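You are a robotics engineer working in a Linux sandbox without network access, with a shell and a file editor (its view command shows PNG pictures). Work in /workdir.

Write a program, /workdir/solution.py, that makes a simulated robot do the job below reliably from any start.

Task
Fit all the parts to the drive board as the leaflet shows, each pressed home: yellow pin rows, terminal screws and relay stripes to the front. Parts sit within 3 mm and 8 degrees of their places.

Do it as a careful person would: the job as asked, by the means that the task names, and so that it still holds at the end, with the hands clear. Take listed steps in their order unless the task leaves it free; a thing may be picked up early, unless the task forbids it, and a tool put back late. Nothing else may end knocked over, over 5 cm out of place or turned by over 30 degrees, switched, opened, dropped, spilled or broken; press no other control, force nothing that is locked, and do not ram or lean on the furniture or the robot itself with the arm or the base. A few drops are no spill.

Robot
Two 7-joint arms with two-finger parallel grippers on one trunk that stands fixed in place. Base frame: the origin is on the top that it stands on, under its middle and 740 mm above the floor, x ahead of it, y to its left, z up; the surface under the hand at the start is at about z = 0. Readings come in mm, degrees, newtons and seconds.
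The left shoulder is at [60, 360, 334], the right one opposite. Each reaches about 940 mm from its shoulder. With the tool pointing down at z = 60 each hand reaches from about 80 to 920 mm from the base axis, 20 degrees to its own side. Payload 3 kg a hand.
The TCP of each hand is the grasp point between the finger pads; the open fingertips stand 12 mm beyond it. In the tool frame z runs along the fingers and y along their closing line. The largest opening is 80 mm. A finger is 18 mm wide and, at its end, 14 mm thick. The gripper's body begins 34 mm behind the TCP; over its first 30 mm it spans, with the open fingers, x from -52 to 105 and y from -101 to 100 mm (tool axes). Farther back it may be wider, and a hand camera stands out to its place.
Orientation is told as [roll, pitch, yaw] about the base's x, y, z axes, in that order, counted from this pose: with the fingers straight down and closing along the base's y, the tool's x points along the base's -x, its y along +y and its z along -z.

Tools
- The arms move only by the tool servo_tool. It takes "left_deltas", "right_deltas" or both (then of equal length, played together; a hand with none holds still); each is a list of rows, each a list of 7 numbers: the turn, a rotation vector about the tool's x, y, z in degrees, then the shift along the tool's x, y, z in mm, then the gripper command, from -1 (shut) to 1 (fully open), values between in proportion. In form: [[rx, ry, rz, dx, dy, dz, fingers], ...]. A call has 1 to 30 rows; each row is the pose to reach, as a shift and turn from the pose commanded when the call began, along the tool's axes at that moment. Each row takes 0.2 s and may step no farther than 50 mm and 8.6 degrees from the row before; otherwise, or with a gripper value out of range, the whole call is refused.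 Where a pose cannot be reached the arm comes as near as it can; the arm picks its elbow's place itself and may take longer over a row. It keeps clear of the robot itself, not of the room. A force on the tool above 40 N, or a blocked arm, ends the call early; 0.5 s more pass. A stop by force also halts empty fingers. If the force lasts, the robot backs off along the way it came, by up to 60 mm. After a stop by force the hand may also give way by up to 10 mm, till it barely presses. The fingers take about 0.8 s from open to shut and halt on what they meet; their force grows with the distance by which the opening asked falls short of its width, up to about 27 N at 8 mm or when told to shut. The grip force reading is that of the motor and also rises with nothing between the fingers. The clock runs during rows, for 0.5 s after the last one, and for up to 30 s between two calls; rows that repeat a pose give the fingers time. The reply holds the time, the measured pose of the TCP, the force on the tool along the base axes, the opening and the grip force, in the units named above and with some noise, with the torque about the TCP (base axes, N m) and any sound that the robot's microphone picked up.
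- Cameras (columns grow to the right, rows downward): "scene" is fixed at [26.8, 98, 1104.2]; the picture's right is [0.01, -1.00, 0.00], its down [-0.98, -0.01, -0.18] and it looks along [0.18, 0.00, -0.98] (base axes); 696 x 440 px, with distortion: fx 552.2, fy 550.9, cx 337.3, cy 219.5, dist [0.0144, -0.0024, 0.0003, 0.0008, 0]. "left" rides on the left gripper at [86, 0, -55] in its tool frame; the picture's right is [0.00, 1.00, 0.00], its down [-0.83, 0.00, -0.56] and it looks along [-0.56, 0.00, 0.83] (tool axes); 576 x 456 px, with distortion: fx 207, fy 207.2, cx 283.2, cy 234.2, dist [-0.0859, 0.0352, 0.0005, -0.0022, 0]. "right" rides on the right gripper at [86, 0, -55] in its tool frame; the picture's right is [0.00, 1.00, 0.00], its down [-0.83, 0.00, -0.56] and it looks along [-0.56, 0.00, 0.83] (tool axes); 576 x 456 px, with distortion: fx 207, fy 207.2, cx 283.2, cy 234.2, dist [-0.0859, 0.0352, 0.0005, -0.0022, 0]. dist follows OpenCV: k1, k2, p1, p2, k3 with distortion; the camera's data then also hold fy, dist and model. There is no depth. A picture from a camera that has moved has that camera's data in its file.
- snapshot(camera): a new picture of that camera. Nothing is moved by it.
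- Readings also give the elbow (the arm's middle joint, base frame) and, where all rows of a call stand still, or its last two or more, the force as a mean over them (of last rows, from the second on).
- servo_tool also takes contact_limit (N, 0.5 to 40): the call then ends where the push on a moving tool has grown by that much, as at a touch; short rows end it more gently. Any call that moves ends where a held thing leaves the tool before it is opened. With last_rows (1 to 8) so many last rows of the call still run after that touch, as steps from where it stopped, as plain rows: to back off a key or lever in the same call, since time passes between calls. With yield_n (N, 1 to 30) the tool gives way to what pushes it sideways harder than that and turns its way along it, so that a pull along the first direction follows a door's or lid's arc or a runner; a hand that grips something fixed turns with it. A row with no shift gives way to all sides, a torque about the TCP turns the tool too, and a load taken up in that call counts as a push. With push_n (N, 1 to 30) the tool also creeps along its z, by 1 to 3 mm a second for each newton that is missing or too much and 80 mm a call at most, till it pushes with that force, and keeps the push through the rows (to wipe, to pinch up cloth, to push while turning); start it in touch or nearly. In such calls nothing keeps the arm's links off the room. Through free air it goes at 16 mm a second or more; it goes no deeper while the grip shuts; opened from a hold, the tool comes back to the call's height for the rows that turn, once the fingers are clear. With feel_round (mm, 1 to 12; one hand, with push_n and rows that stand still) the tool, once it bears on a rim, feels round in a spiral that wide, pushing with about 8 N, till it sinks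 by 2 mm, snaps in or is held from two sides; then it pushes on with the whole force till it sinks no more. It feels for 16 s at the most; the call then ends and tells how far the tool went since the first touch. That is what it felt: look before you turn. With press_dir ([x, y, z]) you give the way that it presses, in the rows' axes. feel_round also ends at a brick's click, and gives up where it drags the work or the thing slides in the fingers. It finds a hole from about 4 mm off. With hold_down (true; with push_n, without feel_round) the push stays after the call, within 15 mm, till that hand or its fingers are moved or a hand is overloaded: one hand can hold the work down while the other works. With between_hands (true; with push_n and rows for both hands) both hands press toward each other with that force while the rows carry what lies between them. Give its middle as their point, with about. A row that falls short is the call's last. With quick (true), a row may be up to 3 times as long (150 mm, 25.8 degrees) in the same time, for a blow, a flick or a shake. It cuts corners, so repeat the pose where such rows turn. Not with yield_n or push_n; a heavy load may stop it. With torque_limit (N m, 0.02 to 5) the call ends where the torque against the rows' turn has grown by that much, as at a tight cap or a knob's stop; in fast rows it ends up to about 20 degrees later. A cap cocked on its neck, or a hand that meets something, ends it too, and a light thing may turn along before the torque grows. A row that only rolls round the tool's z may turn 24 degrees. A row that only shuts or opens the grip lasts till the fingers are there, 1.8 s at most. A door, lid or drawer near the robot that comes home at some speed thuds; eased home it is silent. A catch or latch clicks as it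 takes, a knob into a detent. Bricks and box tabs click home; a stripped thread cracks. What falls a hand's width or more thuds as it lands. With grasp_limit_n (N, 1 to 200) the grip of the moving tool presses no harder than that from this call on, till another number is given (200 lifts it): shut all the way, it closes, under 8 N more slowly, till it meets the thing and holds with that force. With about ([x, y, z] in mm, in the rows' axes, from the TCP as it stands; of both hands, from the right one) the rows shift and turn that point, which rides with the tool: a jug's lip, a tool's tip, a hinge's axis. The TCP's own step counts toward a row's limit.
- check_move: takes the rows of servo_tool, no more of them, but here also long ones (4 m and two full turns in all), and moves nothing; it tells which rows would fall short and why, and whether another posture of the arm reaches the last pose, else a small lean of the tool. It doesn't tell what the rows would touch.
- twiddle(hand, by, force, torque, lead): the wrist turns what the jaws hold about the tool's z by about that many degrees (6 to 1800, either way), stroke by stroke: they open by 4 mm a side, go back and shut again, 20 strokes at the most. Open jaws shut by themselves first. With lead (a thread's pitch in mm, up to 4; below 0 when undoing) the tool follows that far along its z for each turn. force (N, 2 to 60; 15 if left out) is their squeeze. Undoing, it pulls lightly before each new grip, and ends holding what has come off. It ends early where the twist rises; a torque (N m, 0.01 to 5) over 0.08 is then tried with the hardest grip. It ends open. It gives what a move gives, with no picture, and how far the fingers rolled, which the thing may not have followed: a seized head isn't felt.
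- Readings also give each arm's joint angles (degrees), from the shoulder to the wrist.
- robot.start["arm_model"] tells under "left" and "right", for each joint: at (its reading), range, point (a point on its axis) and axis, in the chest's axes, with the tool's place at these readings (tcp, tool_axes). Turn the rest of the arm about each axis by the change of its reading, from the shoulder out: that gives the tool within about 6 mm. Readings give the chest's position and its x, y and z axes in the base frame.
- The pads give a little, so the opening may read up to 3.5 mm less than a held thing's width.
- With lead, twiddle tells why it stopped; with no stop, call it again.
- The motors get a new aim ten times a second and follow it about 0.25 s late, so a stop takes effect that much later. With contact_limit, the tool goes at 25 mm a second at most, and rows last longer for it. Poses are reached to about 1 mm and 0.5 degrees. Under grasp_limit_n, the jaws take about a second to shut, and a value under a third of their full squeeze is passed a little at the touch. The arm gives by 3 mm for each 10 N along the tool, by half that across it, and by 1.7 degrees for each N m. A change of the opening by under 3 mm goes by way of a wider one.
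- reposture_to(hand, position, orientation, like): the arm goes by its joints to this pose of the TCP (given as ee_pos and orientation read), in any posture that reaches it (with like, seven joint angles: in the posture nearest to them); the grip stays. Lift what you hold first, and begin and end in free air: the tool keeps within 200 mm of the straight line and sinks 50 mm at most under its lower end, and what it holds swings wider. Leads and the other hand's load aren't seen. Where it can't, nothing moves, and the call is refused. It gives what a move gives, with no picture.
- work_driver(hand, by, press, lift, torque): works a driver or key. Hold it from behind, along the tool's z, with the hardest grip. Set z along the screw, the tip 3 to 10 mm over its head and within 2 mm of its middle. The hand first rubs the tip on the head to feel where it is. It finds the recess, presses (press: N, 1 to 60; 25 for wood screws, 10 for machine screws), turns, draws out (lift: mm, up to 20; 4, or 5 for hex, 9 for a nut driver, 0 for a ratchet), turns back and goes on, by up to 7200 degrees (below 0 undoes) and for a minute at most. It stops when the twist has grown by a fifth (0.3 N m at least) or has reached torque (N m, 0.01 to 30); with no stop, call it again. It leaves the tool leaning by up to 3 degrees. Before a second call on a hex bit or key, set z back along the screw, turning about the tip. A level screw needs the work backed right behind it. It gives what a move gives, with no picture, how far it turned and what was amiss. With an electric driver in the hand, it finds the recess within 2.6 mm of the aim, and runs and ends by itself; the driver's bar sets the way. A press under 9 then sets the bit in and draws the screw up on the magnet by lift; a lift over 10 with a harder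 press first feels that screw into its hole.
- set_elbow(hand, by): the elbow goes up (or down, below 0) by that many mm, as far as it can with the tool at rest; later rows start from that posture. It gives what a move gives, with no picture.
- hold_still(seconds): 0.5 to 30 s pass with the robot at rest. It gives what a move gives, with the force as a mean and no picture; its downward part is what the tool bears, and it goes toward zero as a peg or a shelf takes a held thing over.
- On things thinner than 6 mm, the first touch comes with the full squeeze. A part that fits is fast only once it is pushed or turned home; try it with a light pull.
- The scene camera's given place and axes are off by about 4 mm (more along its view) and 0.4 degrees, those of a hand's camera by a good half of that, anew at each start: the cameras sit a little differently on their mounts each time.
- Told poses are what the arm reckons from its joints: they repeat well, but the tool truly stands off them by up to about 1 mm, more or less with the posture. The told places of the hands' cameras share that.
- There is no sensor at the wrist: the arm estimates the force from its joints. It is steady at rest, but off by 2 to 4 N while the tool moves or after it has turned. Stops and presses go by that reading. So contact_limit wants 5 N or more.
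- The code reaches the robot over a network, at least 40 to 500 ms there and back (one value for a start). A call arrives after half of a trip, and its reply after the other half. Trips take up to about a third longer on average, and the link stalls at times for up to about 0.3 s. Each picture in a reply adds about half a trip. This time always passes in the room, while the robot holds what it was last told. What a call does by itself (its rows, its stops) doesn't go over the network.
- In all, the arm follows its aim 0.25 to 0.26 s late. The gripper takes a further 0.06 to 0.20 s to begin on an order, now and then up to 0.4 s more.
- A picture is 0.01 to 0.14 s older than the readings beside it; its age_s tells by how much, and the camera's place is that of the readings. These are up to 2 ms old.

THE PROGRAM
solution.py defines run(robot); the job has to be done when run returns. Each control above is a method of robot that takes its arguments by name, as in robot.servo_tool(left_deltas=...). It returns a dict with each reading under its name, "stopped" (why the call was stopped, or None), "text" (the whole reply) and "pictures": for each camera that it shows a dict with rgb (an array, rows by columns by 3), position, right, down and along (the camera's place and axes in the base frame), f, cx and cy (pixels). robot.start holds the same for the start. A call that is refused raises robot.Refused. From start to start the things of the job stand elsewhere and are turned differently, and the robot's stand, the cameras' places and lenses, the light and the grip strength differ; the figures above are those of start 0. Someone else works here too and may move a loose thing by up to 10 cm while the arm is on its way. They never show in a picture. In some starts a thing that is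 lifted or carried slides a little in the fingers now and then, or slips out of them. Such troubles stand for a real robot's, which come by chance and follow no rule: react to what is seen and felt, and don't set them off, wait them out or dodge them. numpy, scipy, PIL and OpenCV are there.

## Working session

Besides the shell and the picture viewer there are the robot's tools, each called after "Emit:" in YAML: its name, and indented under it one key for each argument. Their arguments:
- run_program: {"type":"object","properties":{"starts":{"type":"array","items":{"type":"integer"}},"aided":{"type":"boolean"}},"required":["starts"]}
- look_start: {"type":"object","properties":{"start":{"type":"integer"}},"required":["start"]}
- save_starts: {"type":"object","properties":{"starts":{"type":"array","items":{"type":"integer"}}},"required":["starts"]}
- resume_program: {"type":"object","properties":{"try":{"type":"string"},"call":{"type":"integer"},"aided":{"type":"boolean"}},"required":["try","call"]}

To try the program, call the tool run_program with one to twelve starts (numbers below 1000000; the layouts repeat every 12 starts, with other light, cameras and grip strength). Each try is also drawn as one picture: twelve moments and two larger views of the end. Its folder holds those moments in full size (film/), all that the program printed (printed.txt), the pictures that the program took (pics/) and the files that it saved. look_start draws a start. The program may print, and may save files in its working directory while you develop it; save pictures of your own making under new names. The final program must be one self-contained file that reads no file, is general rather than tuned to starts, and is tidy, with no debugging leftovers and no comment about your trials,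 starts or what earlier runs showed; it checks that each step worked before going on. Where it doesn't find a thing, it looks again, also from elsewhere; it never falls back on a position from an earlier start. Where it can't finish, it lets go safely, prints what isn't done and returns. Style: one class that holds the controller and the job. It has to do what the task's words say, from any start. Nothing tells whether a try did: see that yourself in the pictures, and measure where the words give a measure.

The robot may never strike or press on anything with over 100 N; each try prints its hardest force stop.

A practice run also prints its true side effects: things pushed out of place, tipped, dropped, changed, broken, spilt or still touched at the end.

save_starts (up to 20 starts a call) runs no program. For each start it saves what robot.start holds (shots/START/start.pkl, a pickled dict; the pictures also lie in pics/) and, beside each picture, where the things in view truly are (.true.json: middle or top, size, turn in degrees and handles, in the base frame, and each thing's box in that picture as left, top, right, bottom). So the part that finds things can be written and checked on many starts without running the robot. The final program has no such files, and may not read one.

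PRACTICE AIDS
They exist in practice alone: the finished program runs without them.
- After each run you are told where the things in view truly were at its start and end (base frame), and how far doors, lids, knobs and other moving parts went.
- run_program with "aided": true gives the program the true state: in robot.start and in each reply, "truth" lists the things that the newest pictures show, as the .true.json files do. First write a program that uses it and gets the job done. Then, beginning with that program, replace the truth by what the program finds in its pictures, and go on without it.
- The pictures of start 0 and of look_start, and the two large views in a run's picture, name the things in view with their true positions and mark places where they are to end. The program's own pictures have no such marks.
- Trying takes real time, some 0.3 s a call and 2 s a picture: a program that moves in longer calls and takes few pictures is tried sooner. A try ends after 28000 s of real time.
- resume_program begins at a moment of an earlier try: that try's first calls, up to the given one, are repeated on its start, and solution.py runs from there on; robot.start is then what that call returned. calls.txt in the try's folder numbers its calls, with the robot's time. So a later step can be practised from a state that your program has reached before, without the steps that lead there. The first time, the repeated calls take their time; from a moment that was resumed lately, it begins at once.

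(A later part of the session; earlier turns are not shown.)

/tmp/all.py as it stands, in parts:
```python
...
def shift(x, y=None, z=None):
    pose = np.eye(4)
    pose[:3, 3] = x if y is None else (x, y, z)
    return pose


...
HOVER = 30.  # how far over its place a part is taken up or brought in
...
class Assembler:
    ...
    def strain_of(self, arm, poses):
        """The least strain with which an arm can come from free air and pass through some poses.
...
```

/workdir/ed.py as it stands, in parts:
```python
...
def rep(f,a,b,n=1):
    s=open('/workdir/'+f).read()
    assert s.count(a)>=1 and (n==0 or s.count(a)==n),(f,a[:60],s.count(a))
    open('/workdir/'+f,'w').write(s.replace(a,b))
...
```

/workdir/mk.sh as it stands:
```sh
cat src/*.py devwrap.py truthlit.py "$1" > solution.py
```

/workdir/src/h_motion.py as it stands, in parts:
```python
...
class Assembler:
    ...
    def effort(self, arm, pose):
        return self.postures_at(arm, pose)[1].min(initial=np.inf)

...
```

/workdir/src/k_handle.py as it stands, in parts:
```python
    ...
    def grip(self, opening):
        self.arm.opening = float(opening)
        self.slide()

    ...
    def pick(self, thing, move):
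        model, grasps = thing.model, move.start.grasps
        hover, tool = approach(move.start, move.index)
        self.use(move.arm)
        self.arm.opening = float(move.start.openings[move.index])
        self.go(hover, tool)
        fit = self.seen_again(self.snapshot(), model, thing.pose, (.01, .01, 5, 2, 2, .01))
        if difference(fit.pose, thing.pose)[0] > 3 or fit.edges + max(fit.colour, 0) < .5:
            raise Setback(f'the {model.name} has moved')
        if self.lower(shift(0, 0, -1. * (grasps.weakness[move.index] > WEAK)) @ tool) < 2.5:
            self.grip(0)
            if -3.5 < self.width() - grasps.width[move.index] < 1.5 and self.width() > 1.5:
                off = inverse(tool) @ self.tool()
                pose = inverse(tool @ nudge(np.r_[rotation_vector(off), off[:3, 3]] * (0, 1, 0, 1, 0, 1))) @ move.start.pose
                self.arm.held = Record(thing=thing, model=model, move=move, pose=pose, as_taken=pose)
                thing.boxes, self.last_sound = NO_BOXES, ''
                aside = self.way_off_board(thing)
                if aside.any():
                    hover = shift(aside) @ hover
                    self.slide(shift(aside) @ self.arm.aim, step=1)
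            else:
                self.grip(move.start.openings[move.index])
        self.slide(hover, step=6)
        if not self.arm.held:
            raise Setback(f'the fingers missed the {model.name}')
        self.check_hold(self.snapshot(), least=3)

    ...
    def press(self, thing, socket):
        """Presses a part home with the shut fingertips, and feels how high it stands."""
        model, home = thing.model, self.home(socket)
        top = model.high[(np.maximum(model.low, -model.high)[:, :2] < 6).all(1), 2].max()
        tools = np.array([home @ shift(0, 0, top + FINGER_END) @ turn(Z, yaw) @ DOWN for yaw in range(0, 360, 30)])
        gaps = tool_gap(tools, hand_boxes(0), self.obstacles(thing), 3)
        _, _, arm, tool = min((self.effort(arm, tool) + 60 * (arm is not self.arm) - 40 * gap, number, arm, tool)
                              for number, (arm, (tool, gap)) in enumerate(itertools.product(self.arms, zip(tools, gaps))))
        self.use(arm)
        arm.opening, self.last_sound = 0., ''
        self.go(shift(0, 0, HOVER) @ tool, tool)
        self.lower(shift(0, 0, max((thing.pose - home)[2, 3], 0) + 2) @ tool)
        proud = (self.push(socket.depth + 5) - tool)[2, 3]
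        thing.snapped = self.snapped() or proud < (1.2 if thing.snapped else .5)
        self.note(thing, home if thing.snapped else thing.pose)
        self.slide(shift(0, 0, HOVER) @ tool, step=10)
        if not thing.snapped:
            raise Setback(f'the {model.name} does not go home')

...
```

```bash
cd /workdir && cat src/i_look.py && cat t21.py && cat devwrap.py && cat sb.sh
```

```text
    # ------------------------------------------------------------ looking

    def snapshot(self):
        """A view from the working hand's camera."""
        arm = self.arm
        picture = self.robot.snapshot(camera=arm.name)['pictures'][arm.name]
        told = camera_pose(picture)
        arm.offsets.append((told - inverse(arm.frame) @ self.tool() @ CAMERA)[:3, 3])
        told = shift(-np.mean(arm.offsets, 0)) @ told
        view = Record(hand=arm.name, rgb=np.ascontiguousarray(picture['rgb']), lens=arm.lens, told=told,
                      pose=arm.frame @ told @ arm.mount, clear=clear_of_hand(arm.lens, round(self.width())))
        spheres = [arm_shape(hand, self.reading[hand + '_joint angles'])[1][0] for hand in HANDS]
        return masked(view, FIXED_PARTS, spheres)

    def viewpoints(self, point, distance, earlier, field, lowest, subject):
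        """Free poses of the tool whose camera shows a point, each with its worth."""
        random, count = self.random, 1200
        tools = tools_at(point, random.uniform((-180, -38, -25), (180, 25, 25), (count, 3)))
        tools[:200] = self.arm.aim
        rays = unit(np.c_[random.uniform(-field, field, (count, 2)) * (1, .5) - (0, .3), np.ones(count)])
        sides = -np.einsum('nij,nj->ni', (tools @ CAMERA)[:, :3, :3], rays)
        distances = distance * (1 + .7 * random.random(count) ** 3)
        tools[:, :3, 3] += point + sides * distances[:, None] - (tools @ CAMERA)[:, :3, 3]
        gaps = tool_gap(tools, hand_boxes(0), self.obstacles(), 40)
        usable = (sides[:, 2] > np.sin(np.radians(lowest))) & (gaps > 14)
        tools, sides, distances, gaps = tools[usable], sides[usable], distances[usable], gaps[usable]
        spots = point + np.array([(7, 0, 1), (-7, 0, 1), (0, 7, 1), (0, -7, 1), (0, 0, 4)])[:, None]
        shown = (ray_reach(spots, sides + 0 * spots, self.obstacles(subject)) > distances).mean(0)
        seen_from = np.array([-Z] + [unit(view.pose[:3, 3] - point) for view in earlier])
        novelty = np.minimum(np.degrees(np.arccos(np.clip(sides @ seen_from.T, -1, 1))).min(1), 65)
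        worth = novelty + 100 * shown + gaps / 2 - 90 * np.log(distances)
        return list(zip(tools[shown > .3], worth[shown > .3]))

    def look_at(self, point, distance, earlier=(), field=.75, lowest=30, subject=None, arms=None):
        """A view of a point from a distance or somewhat more, from a side that earlier views haven't shown.

        The point is seen within a field about the picture's clear middle, from higher than the lowest angle.
        """
        viewpoints, choices = [], []
        for farther in np.geomspace(1, 1.6, 12):
            if len(viewpoints) < 25:
                viewpoints += self.viewpoints(point, distance * farther, earlier, field, lowest, subject)
        viewpoints.sort(key=lambda viewpoint: -viewpoint[1])
        for arm in arms or [self.arm]:
            costs = ((.4 * self.effort(arm, tool) + 12 * (arm is not self.arm) - worth, arm, tool)
                     for tool, worth in viewpoints)
            choices += itertools.islice((choice for choice in costs if choice[0] < np.inf), 40)
        for _, arm, tool in sorted(choices, key=lambda choice: choice[0])[:8]:
            with contextlib.suppress(Setback):
                self.use(arm)
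                arm.opening = 0.
                self.go(tool)
                return self.snapshot()
        raise Setback('no camera can get a view')

    def arms_for(self, point):
        """Both arms, first the one that reaches a point more easily."""
        def awkwardness(arm):
            reach = np.linalg.norm((point - carry(MIRROR[arm.name], SHOULDER))[:2])
            return max(3 * (260 - reach), reach - 700, 0) + 15 * (arm is not self.arm)
        return sorted(self.arms, key=awkwardness)

    def sweep(self, xs, ys, height):
        """Views from a height, over as many points of a grid as the cameras can get at."""
        views, points = [], [np.array([x, y, height - 100.]) for x in xs for y in ys]
        while points:
            nearest = np.argmin([np.linalg.norm(point - self.arm.aim[:3, 3])
                                 + 1e4 * (self.arms_for(point)[0] is not self.arm) for point in points])
            point = points.pop(nearest)
            for aim, distance, lowest in ((point, 100, 80), (point * (1, 1, 0) + 10 * Z, .9 * height, 40)):
                with contextlib.suppress(Setback):
                    self.use(self.arms_for(point)[0])
                    views.append(self.look_at(aim, distance, field=.1, lowest=lowest))
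                    break
        return views

    def calibrate(self):
        """Sets the working arm and its camera right by the board's print; the first arm sets the board right."""
        arm, views = self.arm, []
        for number, aim in enumerate(3 * [(-55, -35), (-50, 30), (0, 0), (50, 35), (55, -30)] * 2):
            with contextlib.suppress(Setback):
                views.append(self.look_at(carry(self.board, (*aim, 24)), 98, views, field=.3, lowest=48))
            if number % 10 == 9:
                told_aim = inverse(arm.frame) @ arm.aim
                for reach in (16, 4, 3):
                    arm.frame, arm.mount, agreed = calibration(views, self.board, reach)
                    if not any(other.calibrated for other in self.arms):
                        level = shift(*arm.frame[:2, 3], 0) @ turn(Z, rotation_vector(arm.frame)[2])
                        self.board, arm.frame = inverse(level) @ self.board, inverse(level) @ arm.frame
                    for view in views:
                        view.pose = arm.frame @ view.told @ arm.mount
                arm.aim, arm.calibrated = arm.frame @ told_aim, agreed >= 50
                if arm.calibrated:
                    return
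        raise Setback(f"the {arm.name} camera cannot read the board's print")

    def map_table(self, views):
        for view in views:
            arm = self.arms[HANDS.index(view.hand)]
            view.pose = arm.frame @ view.told @ arm.mount
        self.walls, self.pads = find_walls(views), find_pads(views)
        self.supports = joined(self.pads, placed(self.board, joined(BOARD_BOXES, SOCKET_BOXES)))
        walls = tuple(array[1:] for array in self.walls)
        self.clutter = find_clutter(views, joined(FIXED_PARTS, walls, self.supports))
        self.bare = find_bare(views, self.pads, joined(FIXED_PARTS, walls, self.supports, self.clutter))

    def overview(self):
        """Maps the room from high above."""
        views = []
        for self.arm in self.arms:
            views.append(self.snapshot())
        self.walls = find_walls(views)
        for self.arm in self.arms:
            self.arm.opening = 0.
            self.slide(shift(0, 0, max(TALLEST + 70 - self.arm.aim[2, 3], 0)) @ self.arm.aim, rest=3)
            self.park()
            views.append(self.snapshot())
        self.walls = find_walls(views)
        far, left = (self.walls[0][k + 1, k, 3] - self.walls[1][k + 1, k] for k in (0, 1))
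        self.clutter = boxes_of([(220, 1500, -1500, 1500, 0, TALLEST)])
        for height in (TALLEST + 130, TALLEST + 200):
            views += self.sweep((220, far - 130), np.linspace(-330, left - 170, 4), height)
            self.board = find_board(views)
            if self.board is not None:
                break
        else:
            raise Setback('the drive board is not to be seen')
        self.map_table(views)
        return views

    def survey(self):
        """Maps the room, sets the cameras right, and maps it again from nearer, with the parts."""
        views = self.overview()
        self.clutter = joined(self.clutter, boxes_of([(100, 1500, -1500, 1500, 0, PARTS_HEIGHT)]))
        for arm in self.arms_for(self.arm.aim[:3, 3]):
            self.use(arm)
            self.calibrate()
        near = self.sweep_table()
        self.map_table(views + near)
        self.take_stock(near)

    def sweep_table(self, offset=0):
        x, y = self.board[:2, 3] + offset
        return self.sweep(x + np.array([-210, -40, 120]), y + np.array([-400, -230, -60, 110, 270]), 230)

    # ------------------------------------------------------------ keeping track of the parts

    def note(self, thing, pose, examined=False):
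        """Notes where a thing is; till it is examined, it is given a wider berth."""
        poses, halves = placed(pose, thing.model.boxes)
        thing.pose, thing.middle, thing.examined = pose, carry(pose, thing.model.middle), examined
        thing.boxes = poses, halves + (0 if examined else 5)

    def forget(self, thing, point):
        self.things = [other for other in self.things if other is not thing]
        self.lost_at[thing.model.name] = point

    def doubt(self, thing):
        self.mistakes[thing.model.name].append(thing.middle)
        self.forget(thing, thing.middle)

    def ground(self, point):
        return within_reach(joined(self.walls, self.supports, FIXED_PARTS), point, 60)

    def take_stock(self, views):
        """Notes those of the missing parts that some views show. A doubtful find gives way to a better one."""
        hiding, sockets = joined(self.fixed, self.clutter), placed(self.board, SOCKET_BOXES)
        finds, tries = self.things, 10 if self.things else 3

        def taken(point, things):
            return any(np.linalg.norm((point - thing.middle)[:2]) < .8 * thing.model.radius for thing in things)

        def wanting(name, things):
            return sum(socket.name == name for socket in SOCKETS) - sum(thing.model.name == name for thing in things)

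        def best_finds(least_merit):
            things = []
            for find in sorted(finds, key=lambda find: -find.merit):
                larger = [other for other in finds if other.model.colours[0] == find.model.colours[0]
                          and other.model.area > find.model.area * max(find.merit / max(other.merit, .1), 1)]
                free = wanting(find.model.name, things) and not taken(find.middle, things + larger)
                things += [find] if find.merit == np.inf or (free and find.merit > least_merit) else []
            return things

        for name, (points, plainness) in sightings(views, self.board, hiding).items():
            plainness -= 1.5 * covered(points, sockets, 10) + covered(points, self.clutter, 0)
            plainness -= 3 * sum(np.linalg.norm((points - spot)[:, :2], axis=1) < 20 for spot in self.mistakes[name])
            enough = len(finds) + tries * wanting(name, best_finds(SURE))
            for index in np.argsort(-plainness)[:32]:
                point, sure = points[index], best_finds(SURE)
                if len(finds) >= enough and (plainness[index] < 1 or not wanting(name, sure)):
                    break
                showing = nearest_views(views, point, joined(hiding, self.walls, self.supports))
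                if showing and not taken(point, best_finds(1.5 * SURE)):
                    fit = glimpsed(model_of(name), showing, point, self.ground(point), self.random)
                    finds.append(Record(model=fit.model, merit=fit.merit + plainness[index] / 2,
                                        snapped=False, moves=0, presses=0, setbacks=0))
                    self.note(finds[-1], fit.pose)
        self.things = best_finds(1)

    def loose(self, socket):
        """The parts that are free for a socket. If none is known, it looks for one, near by and then all over."""
        name, others = socket.name, [other for other in SOCKETS if other.name == socket.name and other is not socket]
        for number in range(3):
            things = [thing for thing in self.things
                      if thing.model.name == name and not any(self.sits_in(thing, other) for other in others)]
            if name in self.lost_at:
                x, y, _ = self.lost_at.pop(name)
                self.take_stock(self.sweep((x - 70, x + 50), (y - 70, y + 70), 190))
            elif things:
                return things
            elif number < 2:
                self.take_stock(self.sweep_table(self.random.uniform(-40, 40, 2)))
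        self.mistakes[name].clear()
        raise Setback(f'no {name} is to be seen')

    def examine(self, thing):
        """Finds a thing's pose from close by."""
        views, middle = [], thing.middle
        for count in (3, 5):
            while len(views) < count:
                point = np.r_[middle[:2], max(middle[2], ground_under(middle, self.ground(middle)) + 4, 4)]
                views.append(self.look_at(point, 85, views, subject=thing, arms=self.arms))
            middle = glimpsed(thing.model, views[-4:], middle, self.ground(middle), self.random).middle
            fit = fitted(thing.model, views[-4:], middle, self.ground(middle), self.random, [thing.pose][:thing.moves])
            moved, middle = np.linalg.norm(fit.middle - middle), fit.middle
            quality = (fit.edges + fit.colour) * (1 if fit.edges > .6 else .4) / max(fit.amiss / 4 + .7, 1)
            quality /= 1.8 if 'fuse' in thing.model.name else 1  # so plain a shape fits much else fairly well
            if quality < .3 or (quality > 1.2 and fit.rival < .87 and moved < 7):
                break
        if quality < 1:
            self.doubt(thing)
            raise Setback(f'the {thing.model.name} is not where it was seen')
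        thing.merit = np.inf
        self.note(thing, fit.pose, examined=True)
# kinematic run of the whole job on stored worlds: t21.py "range(12)" [seed]
from t12 import *
import dev
class Mock:
    class Refused(Exception): pass
    def __init__(s):
        s.start=dict(start(0)); s.r=dict(s.start); s.q={h:PARKED.copy() for h in HANDS}; s.r['stopped']=None; s.n=0; s.re=0; s.worst=99
        for h in HANDS: s.r[h+'_grip_width']=0; s.upd(h)
        s.start.update({k:v for k,v in s.r.items() if k!='pictures'})
    def upd(s,h):
        s.n+=1; T=arm_shape(h,s.q[h])[0][0]; s.r=dict(s.r,pictures={}); s.r[h+'_joint angles']=s.q[h].tolist(); s.r[h+'_ee_pos']=T[:3,3].round(1).tolist(); s.r[h+'_orientation']=Rotation.from_matrix((T@DOWN)[:3,:3]).as_euler('xyz',degrees=True).round(1).tolist(); return s.r
    def servo_tool(s,**kw):
        h='left' if 'left_deltas' in kw else 'right'; rows=np.array(kw[h+'_deltas']); T=s.job.arm.aim
        tr=followed(h,s.q[h][None],np.array([T@nudge(r) for r in rows]))[0][0]; s.worst=min(s.worst,s.job.slack(s.job.arm,tr).min())
        s.q[h]=tr[-1]; s.r[h+'_grip_width']=max((rows[-1,6]+1)*40,s.job.w); return s.upd(h)
    def reposture_to(s,hand,like,**kw): s.q[hand]=np.array(like); s.job.arm.held and OUT.append('!swung'); s.re+=1; return s.upd(hand)
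OUT=[]
_i=Setback.__init__
def _l(self,*a): OUT.append('!%s(%s)'%(a[0][-24:],'<'.join(f.name for f in __import__('traceback').extract_stack()[-4:-2][::-1]))); _i(self,*a)
Setback.__init__=_l
class Sim(Assembler):
    w=0; failed=()
    def snapshot(s): s.robot.n+=1; return Record(pose=s.tool()@CAMERA)
    def examine(s,t):
        V=[]; m=carry(t.true,t.model.middle)
        for _ in range(3): V.append(s.look_at(np.r_[m[:2],max(m[2],ground_under(m,s.ground(m))+4,4)],85,V,subject=t,arms=s.arms))
        s.note(t,t.true,True)
    def seen_again(s,v,m,p,*a): return Record(pose=p,edges=2,colour=1)
    def board_offset(s,v): return np.zeros(3)
    def take_stock(s,v): pass
    def survey(s): pass
    def doubt(s,t): raise StopIteration
    def pick(s,t,p):
        s.move=p; OUT.append('| '+desc(p)); s.cost+=p.cost+25*bool(p.start.skew or p.start.grasps.weakness[p.index]>4.5); super().pick(t,p)
    def shove(s,t,k):
        OUT.append('| SHOVE %s %s c%.1f o%.0f t%.0f'%(k.arm.name[0],k.push.round(),k.cost,k.opening,tilt(k.way[1]))); s.cost+=25; super().shove(t,k); t.true=t.pose
    def drag(s,t,k):
        M=k.way[2]@inverse(k.way[1]); OUT.append('| DRAG %s %s tw%.0f'%(k.arm.name[0],carry(M,t.middle).round(),rotation_vector(M)[2])); s.cost+=25; super().drag(t,k); t.true=shift(0,0,2.5)@t.pose
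    def grip(s,o): s.w=0 if o else float(s.move.start.grasps.width[s.move.index]); super().grip(o)
    def push(s,d): s.slide(shift(0,0,2.5-d)@s.arm.aim); s.robot.n+=6; s.last_sound='snap'; return s.tool()
    def let_go(s,site):
        t=s.arm.held.thing; m=t.model; P=site.pose
        if not site.in_socket and site is not s.move.start:
            up=max(landings_of(m.name),key=lambda l:l[0]@P[2,:3])[1]; Q=about(carry(P,m.middle),leaning(P[:3,:3]@up,Z))@P
            P=shift(0,0,carry(P,m.corners)[...,2].min()-carry(Q,m.corners)[...,2].min())@Q
        t.true=P; super().let_go(site)
    def fill(s,k):
        OUT.clear(); s.cost=0; n=s.robot.n; t0=time.time(); at={id(t):t.middle for t in s.things}
        if id(k) in s.failed: return False
        try: r=super().fill(k)
        except StopIteration: r=False; s.failed+=(id(k),)
        t=min((t for t in s.things if t.model.name==k.name),key=lambda t:np.linalg.norm(t.middle-s.home(k)[:3,3]) if r else -t.setbacks)
        if not r or s.cost>25 or any(o[0]=='!' for o in OUT): s.out.append('L%d %s %s %s %dc %.0fs '%(s.L,k.name[:10],at[id(t)].round().astype(int),'' if r else 'FAIL',s.robot.n-n,time.time()-t0)+' '.join(dict.fromkeys(OUT))[:330])
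        return r
def sim(L,seed=0):
    j=Sim(Mock()); j.robot.job=j; w=W[L]; vars(j).update(vars(w)); j.arm=j.arms[0]; j.L=L; j.out=[]; j.random=np.random.default_rng(seed)
    j.things=[Record(model=model_of(n),snapped=False,merit=9,moves=0,presses=0,setbacks=0,true=p) for n,p in w.parts]
    for t in j.things: j.note(t,t.true)
    return j
def job(L):
    T=time.time(); j=sim(L,int((sys.argv+[0])[2])); j.work()
    print('\n'.join(j.out+['L%d calls %d repost %d slack %.0f time %.0f'%(L,j.robot.n,j.robot.re,j.robot.worst,time.time()-T)]),flush=True)
if __name__=='__main__': Pool(2).map(job,eval(sys.argv[1]),1)


# ======================= development wrapper =======================
import time, pickle, copy
np.set_printoptions(suppress=True, precision=1, linewidth=200, legacy='1.25')
LOG = open('log.txt', 'w')
def log(*a): print(*a, file=LOG, flush=True)
def show(T): return '%s %s' % (T[:3, 3].round(1), Rotation.from_matrix(T[:3, :3]).as_euler('xyz', degrees=True).round(1))
class Spy:
    def __init__(self, robot):
        self.robot, self.start, self.Refused, self.n, self.tape = robot, robot.start, robot.Refused, 0, open('tape.pk', 'wb')
        self.t0 = time.time(); self.truth = robot.start.get('truth'); self.keep('start', {}, robot.start)
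    def keep(self, name, kw, r):
        if isinstance(r, dict): r = {**r, 'pictures': {c: {k: v for k, v in p.items() if k != 'rgb'} for c, p in r.get('pictures', {}).items()}}
        pickle.dump((self.n, name, kw, r), self.tape); self.tape.flush()
    def __getattr__(self, name):
        def call(**kw):
            self.n += 1
            try: r = getattr(self.robot, name)(**kw)
            except self.Refused as e:
                log('  #%d' % self.n, name, 'REFUSED', {k: np.round(v) if k != 'hand' and 'deltas' not in k else '' for k, v in kw.items()}, e); self.keep(name, kw, str(e)); raise
            self.keep(name, kw, r)
            if r.get('truth'): self.truth = r['truth']
            if 'time' in r:
                h = kw.get('hand') or ('left' if 'left_deltas' in kw else 'right')
                extra = {k: v for k, v in r.items() if not k.startswith(('left', 'right', 'chest', 'stop', 'hardest', 'head')) and k not in ('text', 'time', 'truth', 'pictures')}
                dq = ''
                if 'like' in kw: dq = np.abs(np.array(r[h + '_joint angles']) - kw['like']).max().round()
                elif name == 'servo_tool':
                    a = self.job; q = followed(h, a.joints()[None], np.array([a.arm.aim @ nudge(np.array(row)) for row in kw[h + '_deltas']]))[0][0, -1]
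                    dq = np.abs(q - r[h + '_joint angles']).max().round()
                log('  #%d' % self.n, name[:5], h[0], len(kw.get(h + '_deltas', '')), r[h + '_ee_pos'], r[h + '_orientation'], [round(x) for x in r[h + '_joint angles']], 'dq', dq, 'F', r[h + '_force'], 'w', r[h + '_grip_width'], r[h + '_grasp_force'], r['stopped'] or '', 't', r['time'], int(time.time() - self.t0), int(time.process_time()), extra or '')
            return r
        return call
def slim(x):
    if isinstance(x, Record) and hasattr(x, 'rgb') and hasattr(x, 'number'): return dict(view=x.number, hand=x.hand, pose=x.pose, told=x.told, clear=cv2.imencode('.png', x.clear)[1])
    if isinstance(x, Record) and hasattr(x, 'spots'): return dict(model=x.name)
    if isinstance(x, Record): return Record(**{k: slim(v) for k, v in vars(x).items() if k not in ('lens', 'patches')})
    if isinstance(x, (list, tuple)): return type(x)(slim(v) for v in x)
    return x
class Dev(Assembler):
    def __init__(self, robot):
        super().__init__(Spy(robot)); self.robot.job = self; self.events = open('events.pk', 'wb')
    def snapshot(self):
        v = super().snapshot(); v.number = self.robot.n
        return v
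    def event(self, kind, **kw):
        pickle.dump(slim(Record(kind=kind, n=self.robot.n, walls=self.walls, clutter=self.clutter, supports=self.supports, board=self.board, things=self.things, **kw)), self.events); self.events.flush()
_init = Setback.__init__
def _logged(self, *a): log('SETBACK', *a); _init(self, *a)
Setback.__init__ = _logged
# setbacks per start of a run: sh sb.sh 019
for d in runs/$1_start*; do b=${d#runs/}; echo "== $b $(grep '  #' $d/log.txt | tail -1 | sed 's/.* t / t /') pushes $(grep -c '^PUSHED' $d/log.txt) plans $(grep -c '^PLAN' $d/log.txt)"; python3 lt.py $b | grep "SETBACK\|PRESS\|UNFILLED\|NUDGE\|Error" | sed 's/SETBACK //; s/stopped in row.*hand): //; s/; the commanded.*//' | cut -c1-120 | uniq -c -f1 | sed 's/^ *//' | head -${2:-16}; done
```

```bash
cd /workdir && cat > a.py <<'EOF'
from ed import *
f='src/k_handle.py'
rep(f,"""            self.grip(0)
            if -3.5""","""            with contextlib.suppress(Setback):  # after a jolt as well, the opening tells whether the part is held
                self.grip(0)
            if -3.5""")
rep(f,"""        _, _, arm, tool = min((self.effort(arm, tool) + 60 * (arm is not self.arm) - 40 * gap, number, arm, tool)
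                              for number, (arm, (tool, gap)) in enumerate(itertools.product(self.arms, zip(tools, gaps))))
""","""        choices = [(self.strain_of(arm, [shift(0, 0, HOVER) @ tool, tool]) + 60 * (arm is not self.arm) - 40 * gap, arm, tool)
                   for arm in self.arms for tool, gap in zip(tools, gaps)]
        _, arm, tool = min(choices, key=lambda choice: choice[0])
""")
EOF
cat ed.py; python3 a.py; time python3 t21.py "[3,9]" 1 2>&1 | tail -30
```

```text
import sys
def rep(f,a,b,n=1):
    s=open('/workdir/'+f).read()
    assert s.count(a)>=1 and (n==0 or s.count(a)==n),(f,a[:60],s.count(a))
    open('/workdir/'+f,'w').write(s.replace(a,b))
def swap(f,start,end,new):
    "replace from start up to (not including) end"
    s=open('/workdir/'+f).read(); i=s.index(start); j=s.index(end,i+1) if end else len(s)
    open('/workdir/'+f,'w').write(s[:i]+new+s[j:])
L9 white radi [554 458   6]  50c 10s | l y c7.7 w2.8 [-25 0.3 s18]>[-25 0.7 s68] !swung
L9 purple gyr [260 606   6]  51c 7s | l x c12.1 w4.4 [40 2.1 s65]>[40 2.2 s12] !swung
L9 blue proce [456 445   6]  58c 10s | l x c6.9 w2.4 [-0 0.0 s5]>[-0 0.3 s121] !swung
L9 red driver [248 398  11]  35c 9s | r x c9.1 w4.6 [-15 0.1 s87]>[-15 1.9 s13]
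L9 red driver [394 635   5]  88c 31s | SHOVE l [40.  0.  0.] c14.7 o73 t-33 | l y c13.1 w4.8 [-30 1.3 s19]>[60 3.8 s16] !swung
L9 blue blade [107  20   2]  43c 7s | r x c11.2 w3.6 [46 1.8 s133]>[-40 1.0 s13] !swung
L9 red blade  [214 188   2]  66c 14s | r x c16.6 w2.1 [1 0.2 s14]>[1 0.2 s16] @[143 155   2] t86 | l x c11.6 w3.5 [41 1.9 s32]>[-45 1.4 s140] !swung
L9 green term [468 -58  10]  39c 4s | r y c3.5 w1.0 [-0 0.0 s8]>[-0 0.1 s19] !swung
L9 calls 738 repost 168 slack -1 time 137
L3 white radi [286 344   6]  44c 7s | r y c4.1 w1.7 [5 0.0 s40]>[5 0.4 s15] !swung
L3 purple gyr [315 333   6]  89c 64s | DRAG r [308. 345.   5.] tw61 | l y c32.5 w3.9 [-30 2.3 s189]>[60 4.3 s79] @[460 388  25] t90 !swung | l y c10.7 w3.2 [-23 0.4 s65]>[50 3.9 s14]
L3 yellow bla [139  57   2]  51c 7s | l x c14.1 w3.5 [41 1.6 s170]>[-45 1.4 s115] !swung
L3 red blade  [320 -30   2]  72c 21s | DRAG r [259. -29.   2.] tw-24 | r x c14.7 w2.1 [1 0.3 s13]>[1 0.2 s37] @[259 -88  16] t86 | r x c8.7 w3.4 [51 2.9 s10]>[-35 0.8 s42]
L3 black rela [392  12  24]  41c 4s | l y c1.5 w0.8 [0 0.0 s9]>[0 0.0 s35] !swung
L3 calls 742 repost 135 slack 2 time 187
real	3m8.533s
user	5m11.032s
sys	0m2.911s
```

```bash
cd /workdir && sh mk.sh e10.py && python3 -c "import solution" && rm -rf v/src_026 && cp -r src v/src_026
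```

```text
(no output)
```

Emit:
run_program:
  starts: [157,159,160,161,162,164,166,167]
  aided: true

```text
start 157: the program ran to its end; ended at 2053 s after 1052 calls; force stops 0; side effects: none; picture: runs/026_start157/film.png
truly, at the start (base frame, mm): blue processor module middle [431.0, 295.0, 7.0], turned -100.0 degrees; purple gyro module middle [352.0, 391.0, 19.0], turned 164.0 degrees; white radio module middle [416.0, 84.0, 9.0], turned -13.0 degrees; red driver module middle [455.0, 416.0, 11.0], turned 18.0 degrees; green terminal plug middle [138.0, 27.0, 10.0], turned -34.0 degrees; red driver module middle [398.0, 517.0, 11.0], turned -117.0 degrees; green terminal plug middle [397.0, -133.0, 10.0], turned 74.0 degrees; red driver module middle [454.0, 485.0, 11.0], turned 167.0 degrees; green terminal plug middle [281.0, -264.0, 10.0], turned -93.0 degrees; orange terminal plug middle [264.0, -222.0, 10.0], turned 16.0 degrees; black relay middle [390.0, 7.0, 24.0], turned -13.0 degrees; black relay middle [323.0, -108.0, 23.0], turned 86.0 degrees; red blade fuse middle [141.0, 94.0, 2.0], turned 47.0 degrees; blue blade fuse middle [408.0, -96.0, 2.0], turned 79.0 degrees; yellow blade fuse middle [434.0, 183.0, 2.0], turned -115.0 degrees; leaflet middle [587.0, 79.0, 133.0], turned -95.0 degrees
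truly, at the end (base frame, mm): blue processor module middle [278.0, 206.0, 31.0], turned -90.0 degrees; purple gyro module middle [278.0, 148.0, 29.0], turned -90.0 degrees; white radio module middle [278.0, 98.0, 30.0], turned -90.0 degrees; red driver module middle [328.0, 224.0, 35.0], turned -90.0 degrees; green terminal plug middle [374.0, 224.0, 32.0], turned -90.0 degrees; red driver module middle [328.0, 144.0, 35.0], turned -90.0 degrees; green terminal plug middle [374.0, 184.0, 32.0], turned -90.0 degrees; red driver module middle [328.0, 184.0, 34.0], turned -90.0 degrees; green terminal plug middle [374.0, 144.0, 32.0], turned -90.0 degrees; orange terminal plug middle [374.0, 50.0, 32.0], turned -90.0 degrees; black relay middle [372.0, 98.0, 40.0], turned -90.0 degrees; black relay middle [328.0, 98.0, 40.0], turned -90.0 degrees; red blade fuse middle [338.0, 50.0, 33.0], turned 90.0 degrees; blue blade fuse middle [306.0, 50.0, 33.0], turned -90.0 degrees; yellow blade fuse middle [274.0, 50.0, 33.0], turned -90.0 degrees

start 159: the program ran to its end; ended at 1836 s after 865 calls; force stops 0; side effects: none; picture: runs/026_start159/film.png
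truly, at the start (base frame, mm): blue processor module middle [336.0, 431.0, 12.0], turned 99.0 degrees; purple gyro module middle [314.0, 333.0, 5.0], turned 55.0 degrees; white radio module middle [286.0, 344.0, 6.0], turned 164.0 degrees; red driver module middle [392.0, 302.0, 11.0], turned -144.0 degrees; green terminal plug middle [188.0, -162.0, 10.0], turned 76.0 degrees; red driver module middle [189.0, 214.0, 11.0], turned -177.0 degrees; green terminal plug middle [143.0, -47.0, 10.0], turned 70.0 degrees; red driver module middle [423.0, 204.0, 11.0], turned 33.0 degrees; green terminal plug middle [449.0, -92.0, 10.0], turned -146.0 degrees; orange terminal plug middle [506.0, -193.0, 10.0], turned 99.0 degrees; black relay middle [392.0, 13.0, 24.0], turned -32.0 degrees; black relay middle [376.0, -122.0, 23.0], turned 90.0 degrees; red blade fuse middle [319.0, -31.0, 2.0], turned -157.0 degrees; blue blade fuse middle [452.0, -135.0, 2.0], turned -20.0 degrees; yellow blade fuse middle [140.0, 57.0, 2.0], turned 169.0 degrees; leaflet middle [605.0, 88.0, 133.0], turned -98.0 degrees
truly, at the end (base frame, mm): blue processor module middle [278.0, 206.0, 30.0], turned -90.0 degrees; purple gyro module middle [278.0, 148.0, 29.0], turned -90.0 degrees; white radio module middle [278.0, 98.0, 30.0], turned -90.0 degrees; red driver module middle [328.0, 184.0, 35.0], turned -90.0 degrees; green terminal plug middle [374.0, 144.0, 32.0], turned -90.0 degrees; red driver module middle [328.0, 144.0, 35.0], turned -91.0 degrees; green terminal plug middle [374.0, 184.0, 32.0], turned -91.0 degrees; red driver module middle [328.0, 224.0, 35.0], turned -90.0 degrees; green terminal plug middle [374.0, 224.0, 32.0], turned -90.0 degrees; orange terminal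 plug middle [374.0, 50.0, 32.0], turned -90.0 degrees; black relay middle [372.0, 98.0, 40.0], turned -90.0 degrees; black relay middle [328.0, 98.0, 41.0], turned -90.0 degrees; red blade fuse middle [338.0, 50.0, 34.0], turned -90.0 degrees; blue blade fuse middle [306.0, 50.0, 34.0], turned -90.0 degrees; yellow blade fuse middle [274.0, 50.0, 34.0], turned 90.0 degrees

start 160: the program ran to its end; ended at 3625 s after 1775 calls; force stops 0; side effects: none; picture: runs/026_start160/film.png
truly, at the start (base frame, mm): blue processor module middle [189.0, 699.0, 21.0], turned 167.0 degrees; purple gyro module middle [127.0, 613.0, 5.0], turned -168.0 degrees; white radio module middle [385.0, 678.0, 6.0], turned -174.0 degrees; red driver module middle [378.0, 545.0, 11.0], turned 135.0 degrees; green terminal plug middle [271.0, -31.0, 10.0], turned 5.0 degrees; red driver module middle [150.0, 448.0, 11.0], turned -93.0 degrees; green terminal plug middle [403.0, 409.0, 10.0], turned 36.0 degrees; red driver module middle [125.0, 544.0, 11.0], turned 39.0 degrees; green terminal plug middle [479.0, 195.0, 10.0], turned 144.0 degrees; orange terminal plug middle [415.0, 259.0, 10.0], turned 45.0 degrees; black relay middle [291.0, 221.0, 12.0], turned -169.0 degrees; black relay middle [311.0, 119.0, 23.0], turned 93.0 degrees; red blade fuse middle [160.0, 161.0, 2.0], turned 9.0 degrees; blue blade fuse middle [36.0, 98.0, 2.0], turned -45.0 degrees; yellow blade fuse middle [406.0, 314.0, 2.0], turned -134.0 degrees; leaflet middle [504.0, -245.0, 133.0], turned -90.0 degrees
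truly, at the end (base frame, mm): blue processor module middle [228.0, 456.0, 30.0], turned -90.0 degrees; purple gyro module middle [228.0, 398.0, 30.0], turned -90.0 degrees; white radio module middle [228.0, 348.0, 29.0], turned -90.0 degrees; red driver module middle [278.0, 474.0, 35.0], turned -90.0 degrees; green terminal plug middle [324.0, 394.0, 32.0], turned -90.0 degrees; red driver module middle [278.0, 434.0, 35.0], turned -90.0 degrees; green terminal plug middle [324.0, 474.0, 32.0], turned -91.0 degrees; red driver module middle [278.0, 394.0, 35.0], turned -90.0 degrees; green terminal plug middle [324.0, 434.0, 32.0], turned -90.0 degrees; orange terminal plug middle [324.0, 300.0, 32.0], turned -89.0 degrees; black relay middle [322.0, 348.0, 40.0], turned -90.0 degrees; black relay middle [278.0, 348.0, 40.0], turned -90.0 degrees; red blade fuse middle [288.0, 300.0, 34.0], turned -90.0 degrees; blue blade fuse middle [256.0, 300.0, 33.0], turned -90.0 degrees; yellow blade fuse middle [224.0, 300.0, 34.0], turned -90.0 degrees

start 161: the program ran to its end; ended at 3117 s after 1346 calls; force stops 0; side effects: none; picture: runs/026_start161/film.png
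truly, at the start (base frame, mm): blue processor module middle [350.0, 458.0, 21.0], turned -14.0 degrees; white radio module middle [198.0, 277.0, 6.0], turned -31.0 degrees; red driver module middle [419.0, 597.0, 11.0], turned -91.0 degrees; green terminal plug middle [185.0, -171.0, 10.0], turned 23.0 degrees; red driver module middle [447.0, 417.0, 11.0], turned -25.0 degrees; green terminal plug middle [252.0, 99.0, 16.0], turned -120.0 degrees; red driver module middle [452.0, 519.0, 11.0], turned -8.0 degrees; green terminal plug middle [409.0, -111.0, 10.0], turned 140.0 degrees; orange terminal plug middle [440.0, 21.0, 10.0], turned 14.0 degrees; black relay middle [342.0, 102.0, 24.0], turned -101.0 degrees; black relay middle [336.0, -47.0, 23.0], turned 86.0 degrees; red blade fuse middle [402.0, 30.0, 2.0], turned 133.0 degrees; blue blade fuse middle [446.0, -48.0, 2.0], turned 97.0 degrees; yellow blade fuse middle [154.0, 83.0, 2.0], turned 134.0 degrees; leaflet middle [586.0, 161.0, 133.0], turned -92.0 degrees; module pad middle [320.0, 502.0, 7.0], turned -90.0 degrees
truly, at the end (base frame, mm): blue processor module middle [278.0, 306.0, 30.0], turned -90.0 degrees; purple gyro module middle [278.0, 249.0, 29.0], turned -90.0 degrees; white radio module middle [278.0, 198.0, 31.0], turned -90.0 degrees; red driver module middle [328.0, 244.0, 35.0], turned -91.0 degrees; green terminal plug middle [374.0, 244.0, 32.0], turned -90.0 degrees; red driver module middle [328.0, 324.0, 35.0], turned -90.0 degrees; green terminal plug middle [374.0, 324.0, 32.0], turned -90.0 degrees; red driver module middle [328.0, 284.0, 35.0], turned -90.0 degrees; green terminal plug middle [374.0, 284.0, 32.0], turned -90.0 degrees; orange terminal plug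 middle [374.0, 150.0, 32.0], turned -90.0 degrees; black relay middle [372.0, 198.0, 40.0], turned -90.0 degrees; black relay middle [328.0, 198.0, 40.0], turned -90.0 degrees; red blade fuse middle [338.0, 150.0, 34.0], turned -90.0 degrees; blue blade fuse middle [306.0, 150.0, 34.0], turned 90.0 degrees; yellow blade fuse middle [274.0, 150.0, 34.0], turned 90.0 degrees

start 162: the program ran to its end; ended at 2826 s after 1362 calls; force stops 0; side effects: none; picture: runs/026_start162/film.png
truly, at the start (base frame, mm): blue processor module middle [444.0, 633.0, 7.0], turned -4.0 degrees; purple gyro module middle [305.0, 584.0, 19.0], turned 21.0 degrees; white radio module middle [209.0, 608.0, 6.0], turned -63.0 degrees; red driver module middle [205.0, 564.0, 11.0], turned 68.0 degrees; green terminal plug middle [401.0, 217.0, 16.0], turned -173.0 degrees; red driver module middle [242.0, 737.0, 4.0], turned -180.0 degrees; green terminal plug middle [460.0, 247.0, 10.0], turned -111.0 degrees; red driver module middle [395.0, 468.0, 17.0], turned -99.0 degrees; green terminal plug middle [87.0, 225.0, 10.0], turned 123.0 degrees; orange terminal plug middle [418.0, 182.0, 10.0], turned 74.0 degrees; black relay middle [346.0, 94.0, 23.0], turned -91.0 degrees; black relay middle [346.0, 42.0, 23.0], turned 89.0 degrees; red blade fuse middle [383.0, 115.0, 2.0], turned 81.0 degrees; blue blade fuse middle [456.0, 148.0, 2.0], turned -160.0 degrees; yellow blade fuse middle [411.0, 336.0, 6.0], turned 171.0 degrees; module pad middle [320.0, 602.0, 7.0], turned -90.0 degrees
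truly, at the end (base frame, mm): blue processor module middle [278.0, 406.0, 31.0], turned -90.0 degrees; purple gyro module middle [278.0, 348.0, 29.0], turned -90.0 degrees; white radio module middle [278.0, 298.0, 31.0], turned -90.0 degrees; red driver module middle [328.0, 384.0, 35.0], turned -90.0 degrees; green terminal plug middle [374.0, 384.0, 32.0], turned -90.0 degrees; red driver module middle [328.0, 344.0, 35.0], turned -90.0 degrees; green terminal plug middle [374.0, 424.0, 32.0], turned -90.0 degrees; red driver module middle [328.0, 424.0, 35.0], turned -90.0 degrees; green terminal plug middle [374.0, 344.0, 32.0], turned -90.0 degrees; orange terminal plug middle [374.0, 250.0, 32.0], turned -90.0 degrees; black relay middle [372.0, 298.0, 40.0], turned -90.0 degrees; black relay middle [329.0, 298.0, 41.0], turned -89.0 degrees; red blade fuse middle [338.0, 250.0, 34.0], turned -90.0 degrees; blue blade fuse middle [306.0, 250.0, 33.0], turned -90.0 degrees; yellow blade fuse middle [274.0, 250.0, 34.0], turned -90.0 degrees

start 164: the program ran to its end; ended at 2274 s after 1126 calls; force stops 0; side effects: none; picture: runs/026_start164/film.png
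truly, at the start (base frame, mm): purple gyro module middle [197.0, 419.0, 5.0], turned -83.0 degrees; white radio module middle [228.0, 575.0, 6.0], turned -16.0 degrees; red driver module middle [382.0, 742.0, -2.0], turned -180.0 degrees; green terminal plug middle [358.0, -43.0, 10.0], turned 130.0 degrees; red driver module middle [205.0, 515.0, 11.0], turned 106.0 degrees; green terminal plug middle [457.0, 113.0, 10.0], turned 156.0 degrees; red driver module middle [297.0, 564.0, 25.0], turned -117.0 degrees; green terminal plug middle [171.0, 10.0, 10.0], turned 81.0 degrees; orange terminal plug middle [454.0, 43.0, 10.0], turned 52.0 degrees; black relay middle [358.0, 202.0, 24.0], turned 97.0 degrees; black relay middle [376.0, 78.0, 23.0], turned 90.0 degrees; red blade fuse middle [178.0, 179.0, 2.0], turned -4.0 degrees; blue blade fuse middle [438.0, 275.0, 2.0], turned 120.0 degrees; yellow blade fuse middle [133.0, -41.0, 2.0], turned 50.0 degrees; leaflet middle [608.0, 351.0, 133.0], turned -94.0 degrees; module pad middle [375.0, 621.0, 7.0], turned -92.0 degrees
truly, at the end (base frame, mm): blue processor module middle [278.0, 407.0, 32.0], turned -90.0 degrees; purple gyro module middle [278.0, 348.0, 28.0], turned -90.0 degrees; white radio module middle [278.0, 298.0, 31.0], turned -90.0 degrees; red driver module middle [328.0, 344.0, 35.0], turned -90.0 degrees; green terminal plug middle [374.0, 345.0, 32.0], turned -90.0 degrees; red driver module middle [328.0, 384.0, 35.0], turned -90.0 degrees; green terminal plug middle [374.0, 424.0, 32.0], turned -90.0 degrees; red driver module middle [328.0, 424.0, 35.0], turned -90.0 degrees; green terminal plug middle [374.0, 385.0, 32.0], turned -91.0 degrees; orange terminal plug middle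 [374.0, 250.0, 32.0], turned -90.0 degrees; black relay middle [372.0, 298.0, 40.0], turned -90.0 degrees; black relay middle [328.0, 298.0, 40.0], turned -90.0 degrees; red blade fuse middle [338.0, 251.0, 33.0], turned -90.0 degrees; blue blade fuse middle [306.0, 250.0, 34.0], turned -90.0 degrees; yellow blade fuse middle [274.0, 250.0, 33.0], turned -90.0 degrees

start 166: the program ran to its end; ended at 2264 s after 939 calls; force stops 0; side effects: none; picture: runs/026_start166/film.png
truly, at the start (base frame, mm): blue processor module middle [454.0, 364.0, 7.0], turned -80.0 degrees; purple gyro module middle [429.0, 437.0, 5.0], turned 172.0 degrees; white radio module middle [150.0, 225.0, 6.0], turned -70.0 degrees; red driver module middle [455.0, 558.0, 11.0], turned -147.0 degrees; green terminal plug middle [337.0, -144.0, 10.0], turned -109.0 degrees; red driver module middle [440.0, 246.0, 11.0], turned 151.0 degrees; green terminal plug middle [270.0, 106.0, 16.0], turned -105.0 degrees; red driver module middle [361.0, 602.0, 7.0], turned 15.0 degrees; green terminal plug middle [429.0, -174.0, 10.0], turned -6.0 degrees; orange terminal plug middle [177.0, -172.0, 10.0], turned -140.0 degrees; black relay middle [444.0, 169.0, 18.0], turned -41.0 degrees; black relay middle [376.0, -22.0, 23.0], turned 90.0 degrees; red blade fuse middle [458.0, 2.0, 2.0], turned 173.0 degrees; blue blade fuse middle [376.0, -144.0, 2.0], turned -25.0 degrees; yellow blade fuse middle [118.0, 95.0, 2.0], turned -20.0 degrees; module pad middle [303.0, 492.0, 7.0], turned -86.0 degrees
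truly, at the end (base frame, mm): blue processor module middle [278.0, 306.0, 31.0], turned -90.0 degrees; purple gyro module middle [278.0, 248.0, 30.0], turned -90.0 degrees; white radio module middle [278.0, 198.0, 31.0], turned -90.0 degrees; red driver module middle [328.0, 284.0, 35.0], turned -90.0 degrees; green terminal plug middle [374.0, 284.0, 32.0], turned -90.0 degrees; red driver module middle [328.0, 324.0, 35.0], turned -90.0 degrees; green terminal plug middle [374.0, 324.0, 32.0], turned -90.0 degrees; red driver module middle [328.0, 244.0, 35.0], turned -90.0 degrees; green terminal plug middle [374.0, 244.0, 32.0], turned -90.0 degrees; orange terminal plug middle [374.0, 150.0, 32.0], turned -90.0 degrees; black relay middle [372.0, 198.0, 40.0], turned -90.0 degrees; black relay middle [328.0, 198.0, 40.0], turned -90.0 degrees; red blade fuse middle [338.0, 150.0, 33.0], turned 90.0 degrees; blue blade fuse middle [306.0, 150.0, 33.0], turned 90.0 degrees; yellow blade fuse middle [274.0, 150.0, 33.0], turned -90.0 degrees

start 167: the program ran to its end; ended at 2169 s after 1014 calls; force stops 0; side effects: none; picture: runs/026_start167/film.png
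truly, at the start (base frame, mm): red driver module middle [305.0, 393.0, 11.0], turned 30.0 degrees; green terminal plug middle [435.0, 214.0, 10.0], turned -173.0 degrees; red driver module middle [442.0, 586.0, 11.0], turned 0.0 degrees; green terminal plug middle [157.0, -34.0, 10.0], turned -125.0 degrees; red driver module middle [329.0, 611.0, 11.0], turned -1.0 degrees; green terminal plug middle [205.0, -67.0, 10.0], turned -9.0 degrees; orange terminal plug middle [171.0, -96.0, 10.0], turned 83.0 degrees; black relay middle [381.0, 110.0, 24.0], turned -56.0 degrees; black relay middle [376.0, -22.0, 23.0], turned 90.0 degrees; red blade fuse middle [455.0, 11.0, 2.0], turned 78.0 degrees; blue blade fuse middle [454.0, 171.0, 2.0], turned 55.0 degrees; yellow blade fuse middle [201.0, -148.0, 2.0], turned 162.0 degrees; leaflet middle [617.0, 288.0, 133.0], turned -93.0 degrees; module pad middle [320.0, 502.0, 7.0], turned -90.0 degrees; slotted pad middle [320.0, -22.0, 8.0], turned -90.0 degrees; leaflet middle [554.0, -395.0, 133.0], turned -90.0 degrees
truly, at the end (base frame, mm): blue processor module middle [278.0, 306.0, 31.0], turned -90.0 degrees; purple gyro module middle [278.0, 248.0, 29.0], turned -90.0 degrees; white radio module middle [278.0, 198.0, 30.0], turned -90.0 degrees; red driver module middle [328.0, 324.0, 35.0], turned -90.0 degrees; green terminal plug middle [374.0, 324.0, 32.0], turned -90.0 degrees; red driver module middle [328.0, 284.0, 35.0], turned -90.0 degrees; green terminal plug middle [374.0, 284.0, 32.0], turned -89.0 degrees; red driver module middle [328.0, 244.0, 35.0], turned -90.0 degrees; green terminal plug middle [374.0, 244.0, 32.0], turned -90.0 degrees; orange terminal plug middle [374.0, 150.0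, 32.0], turned -90.0 degrees; black relay middle [372.0, 198.0, 40.0], turned -90.0 degrees; black relay middle [328.0, 198.0, 40.0], turned -90.0 degrees; red blade fuse middle [338.0, 150.0, 33.0], turned -90.0 degrees; blue blade fuse middle [306.0, 150.0, 34.0], turned -90.0 degrees; yellow blade fuse middle [274.0, 150.0, 33.0], turned 90.0 degrees
```

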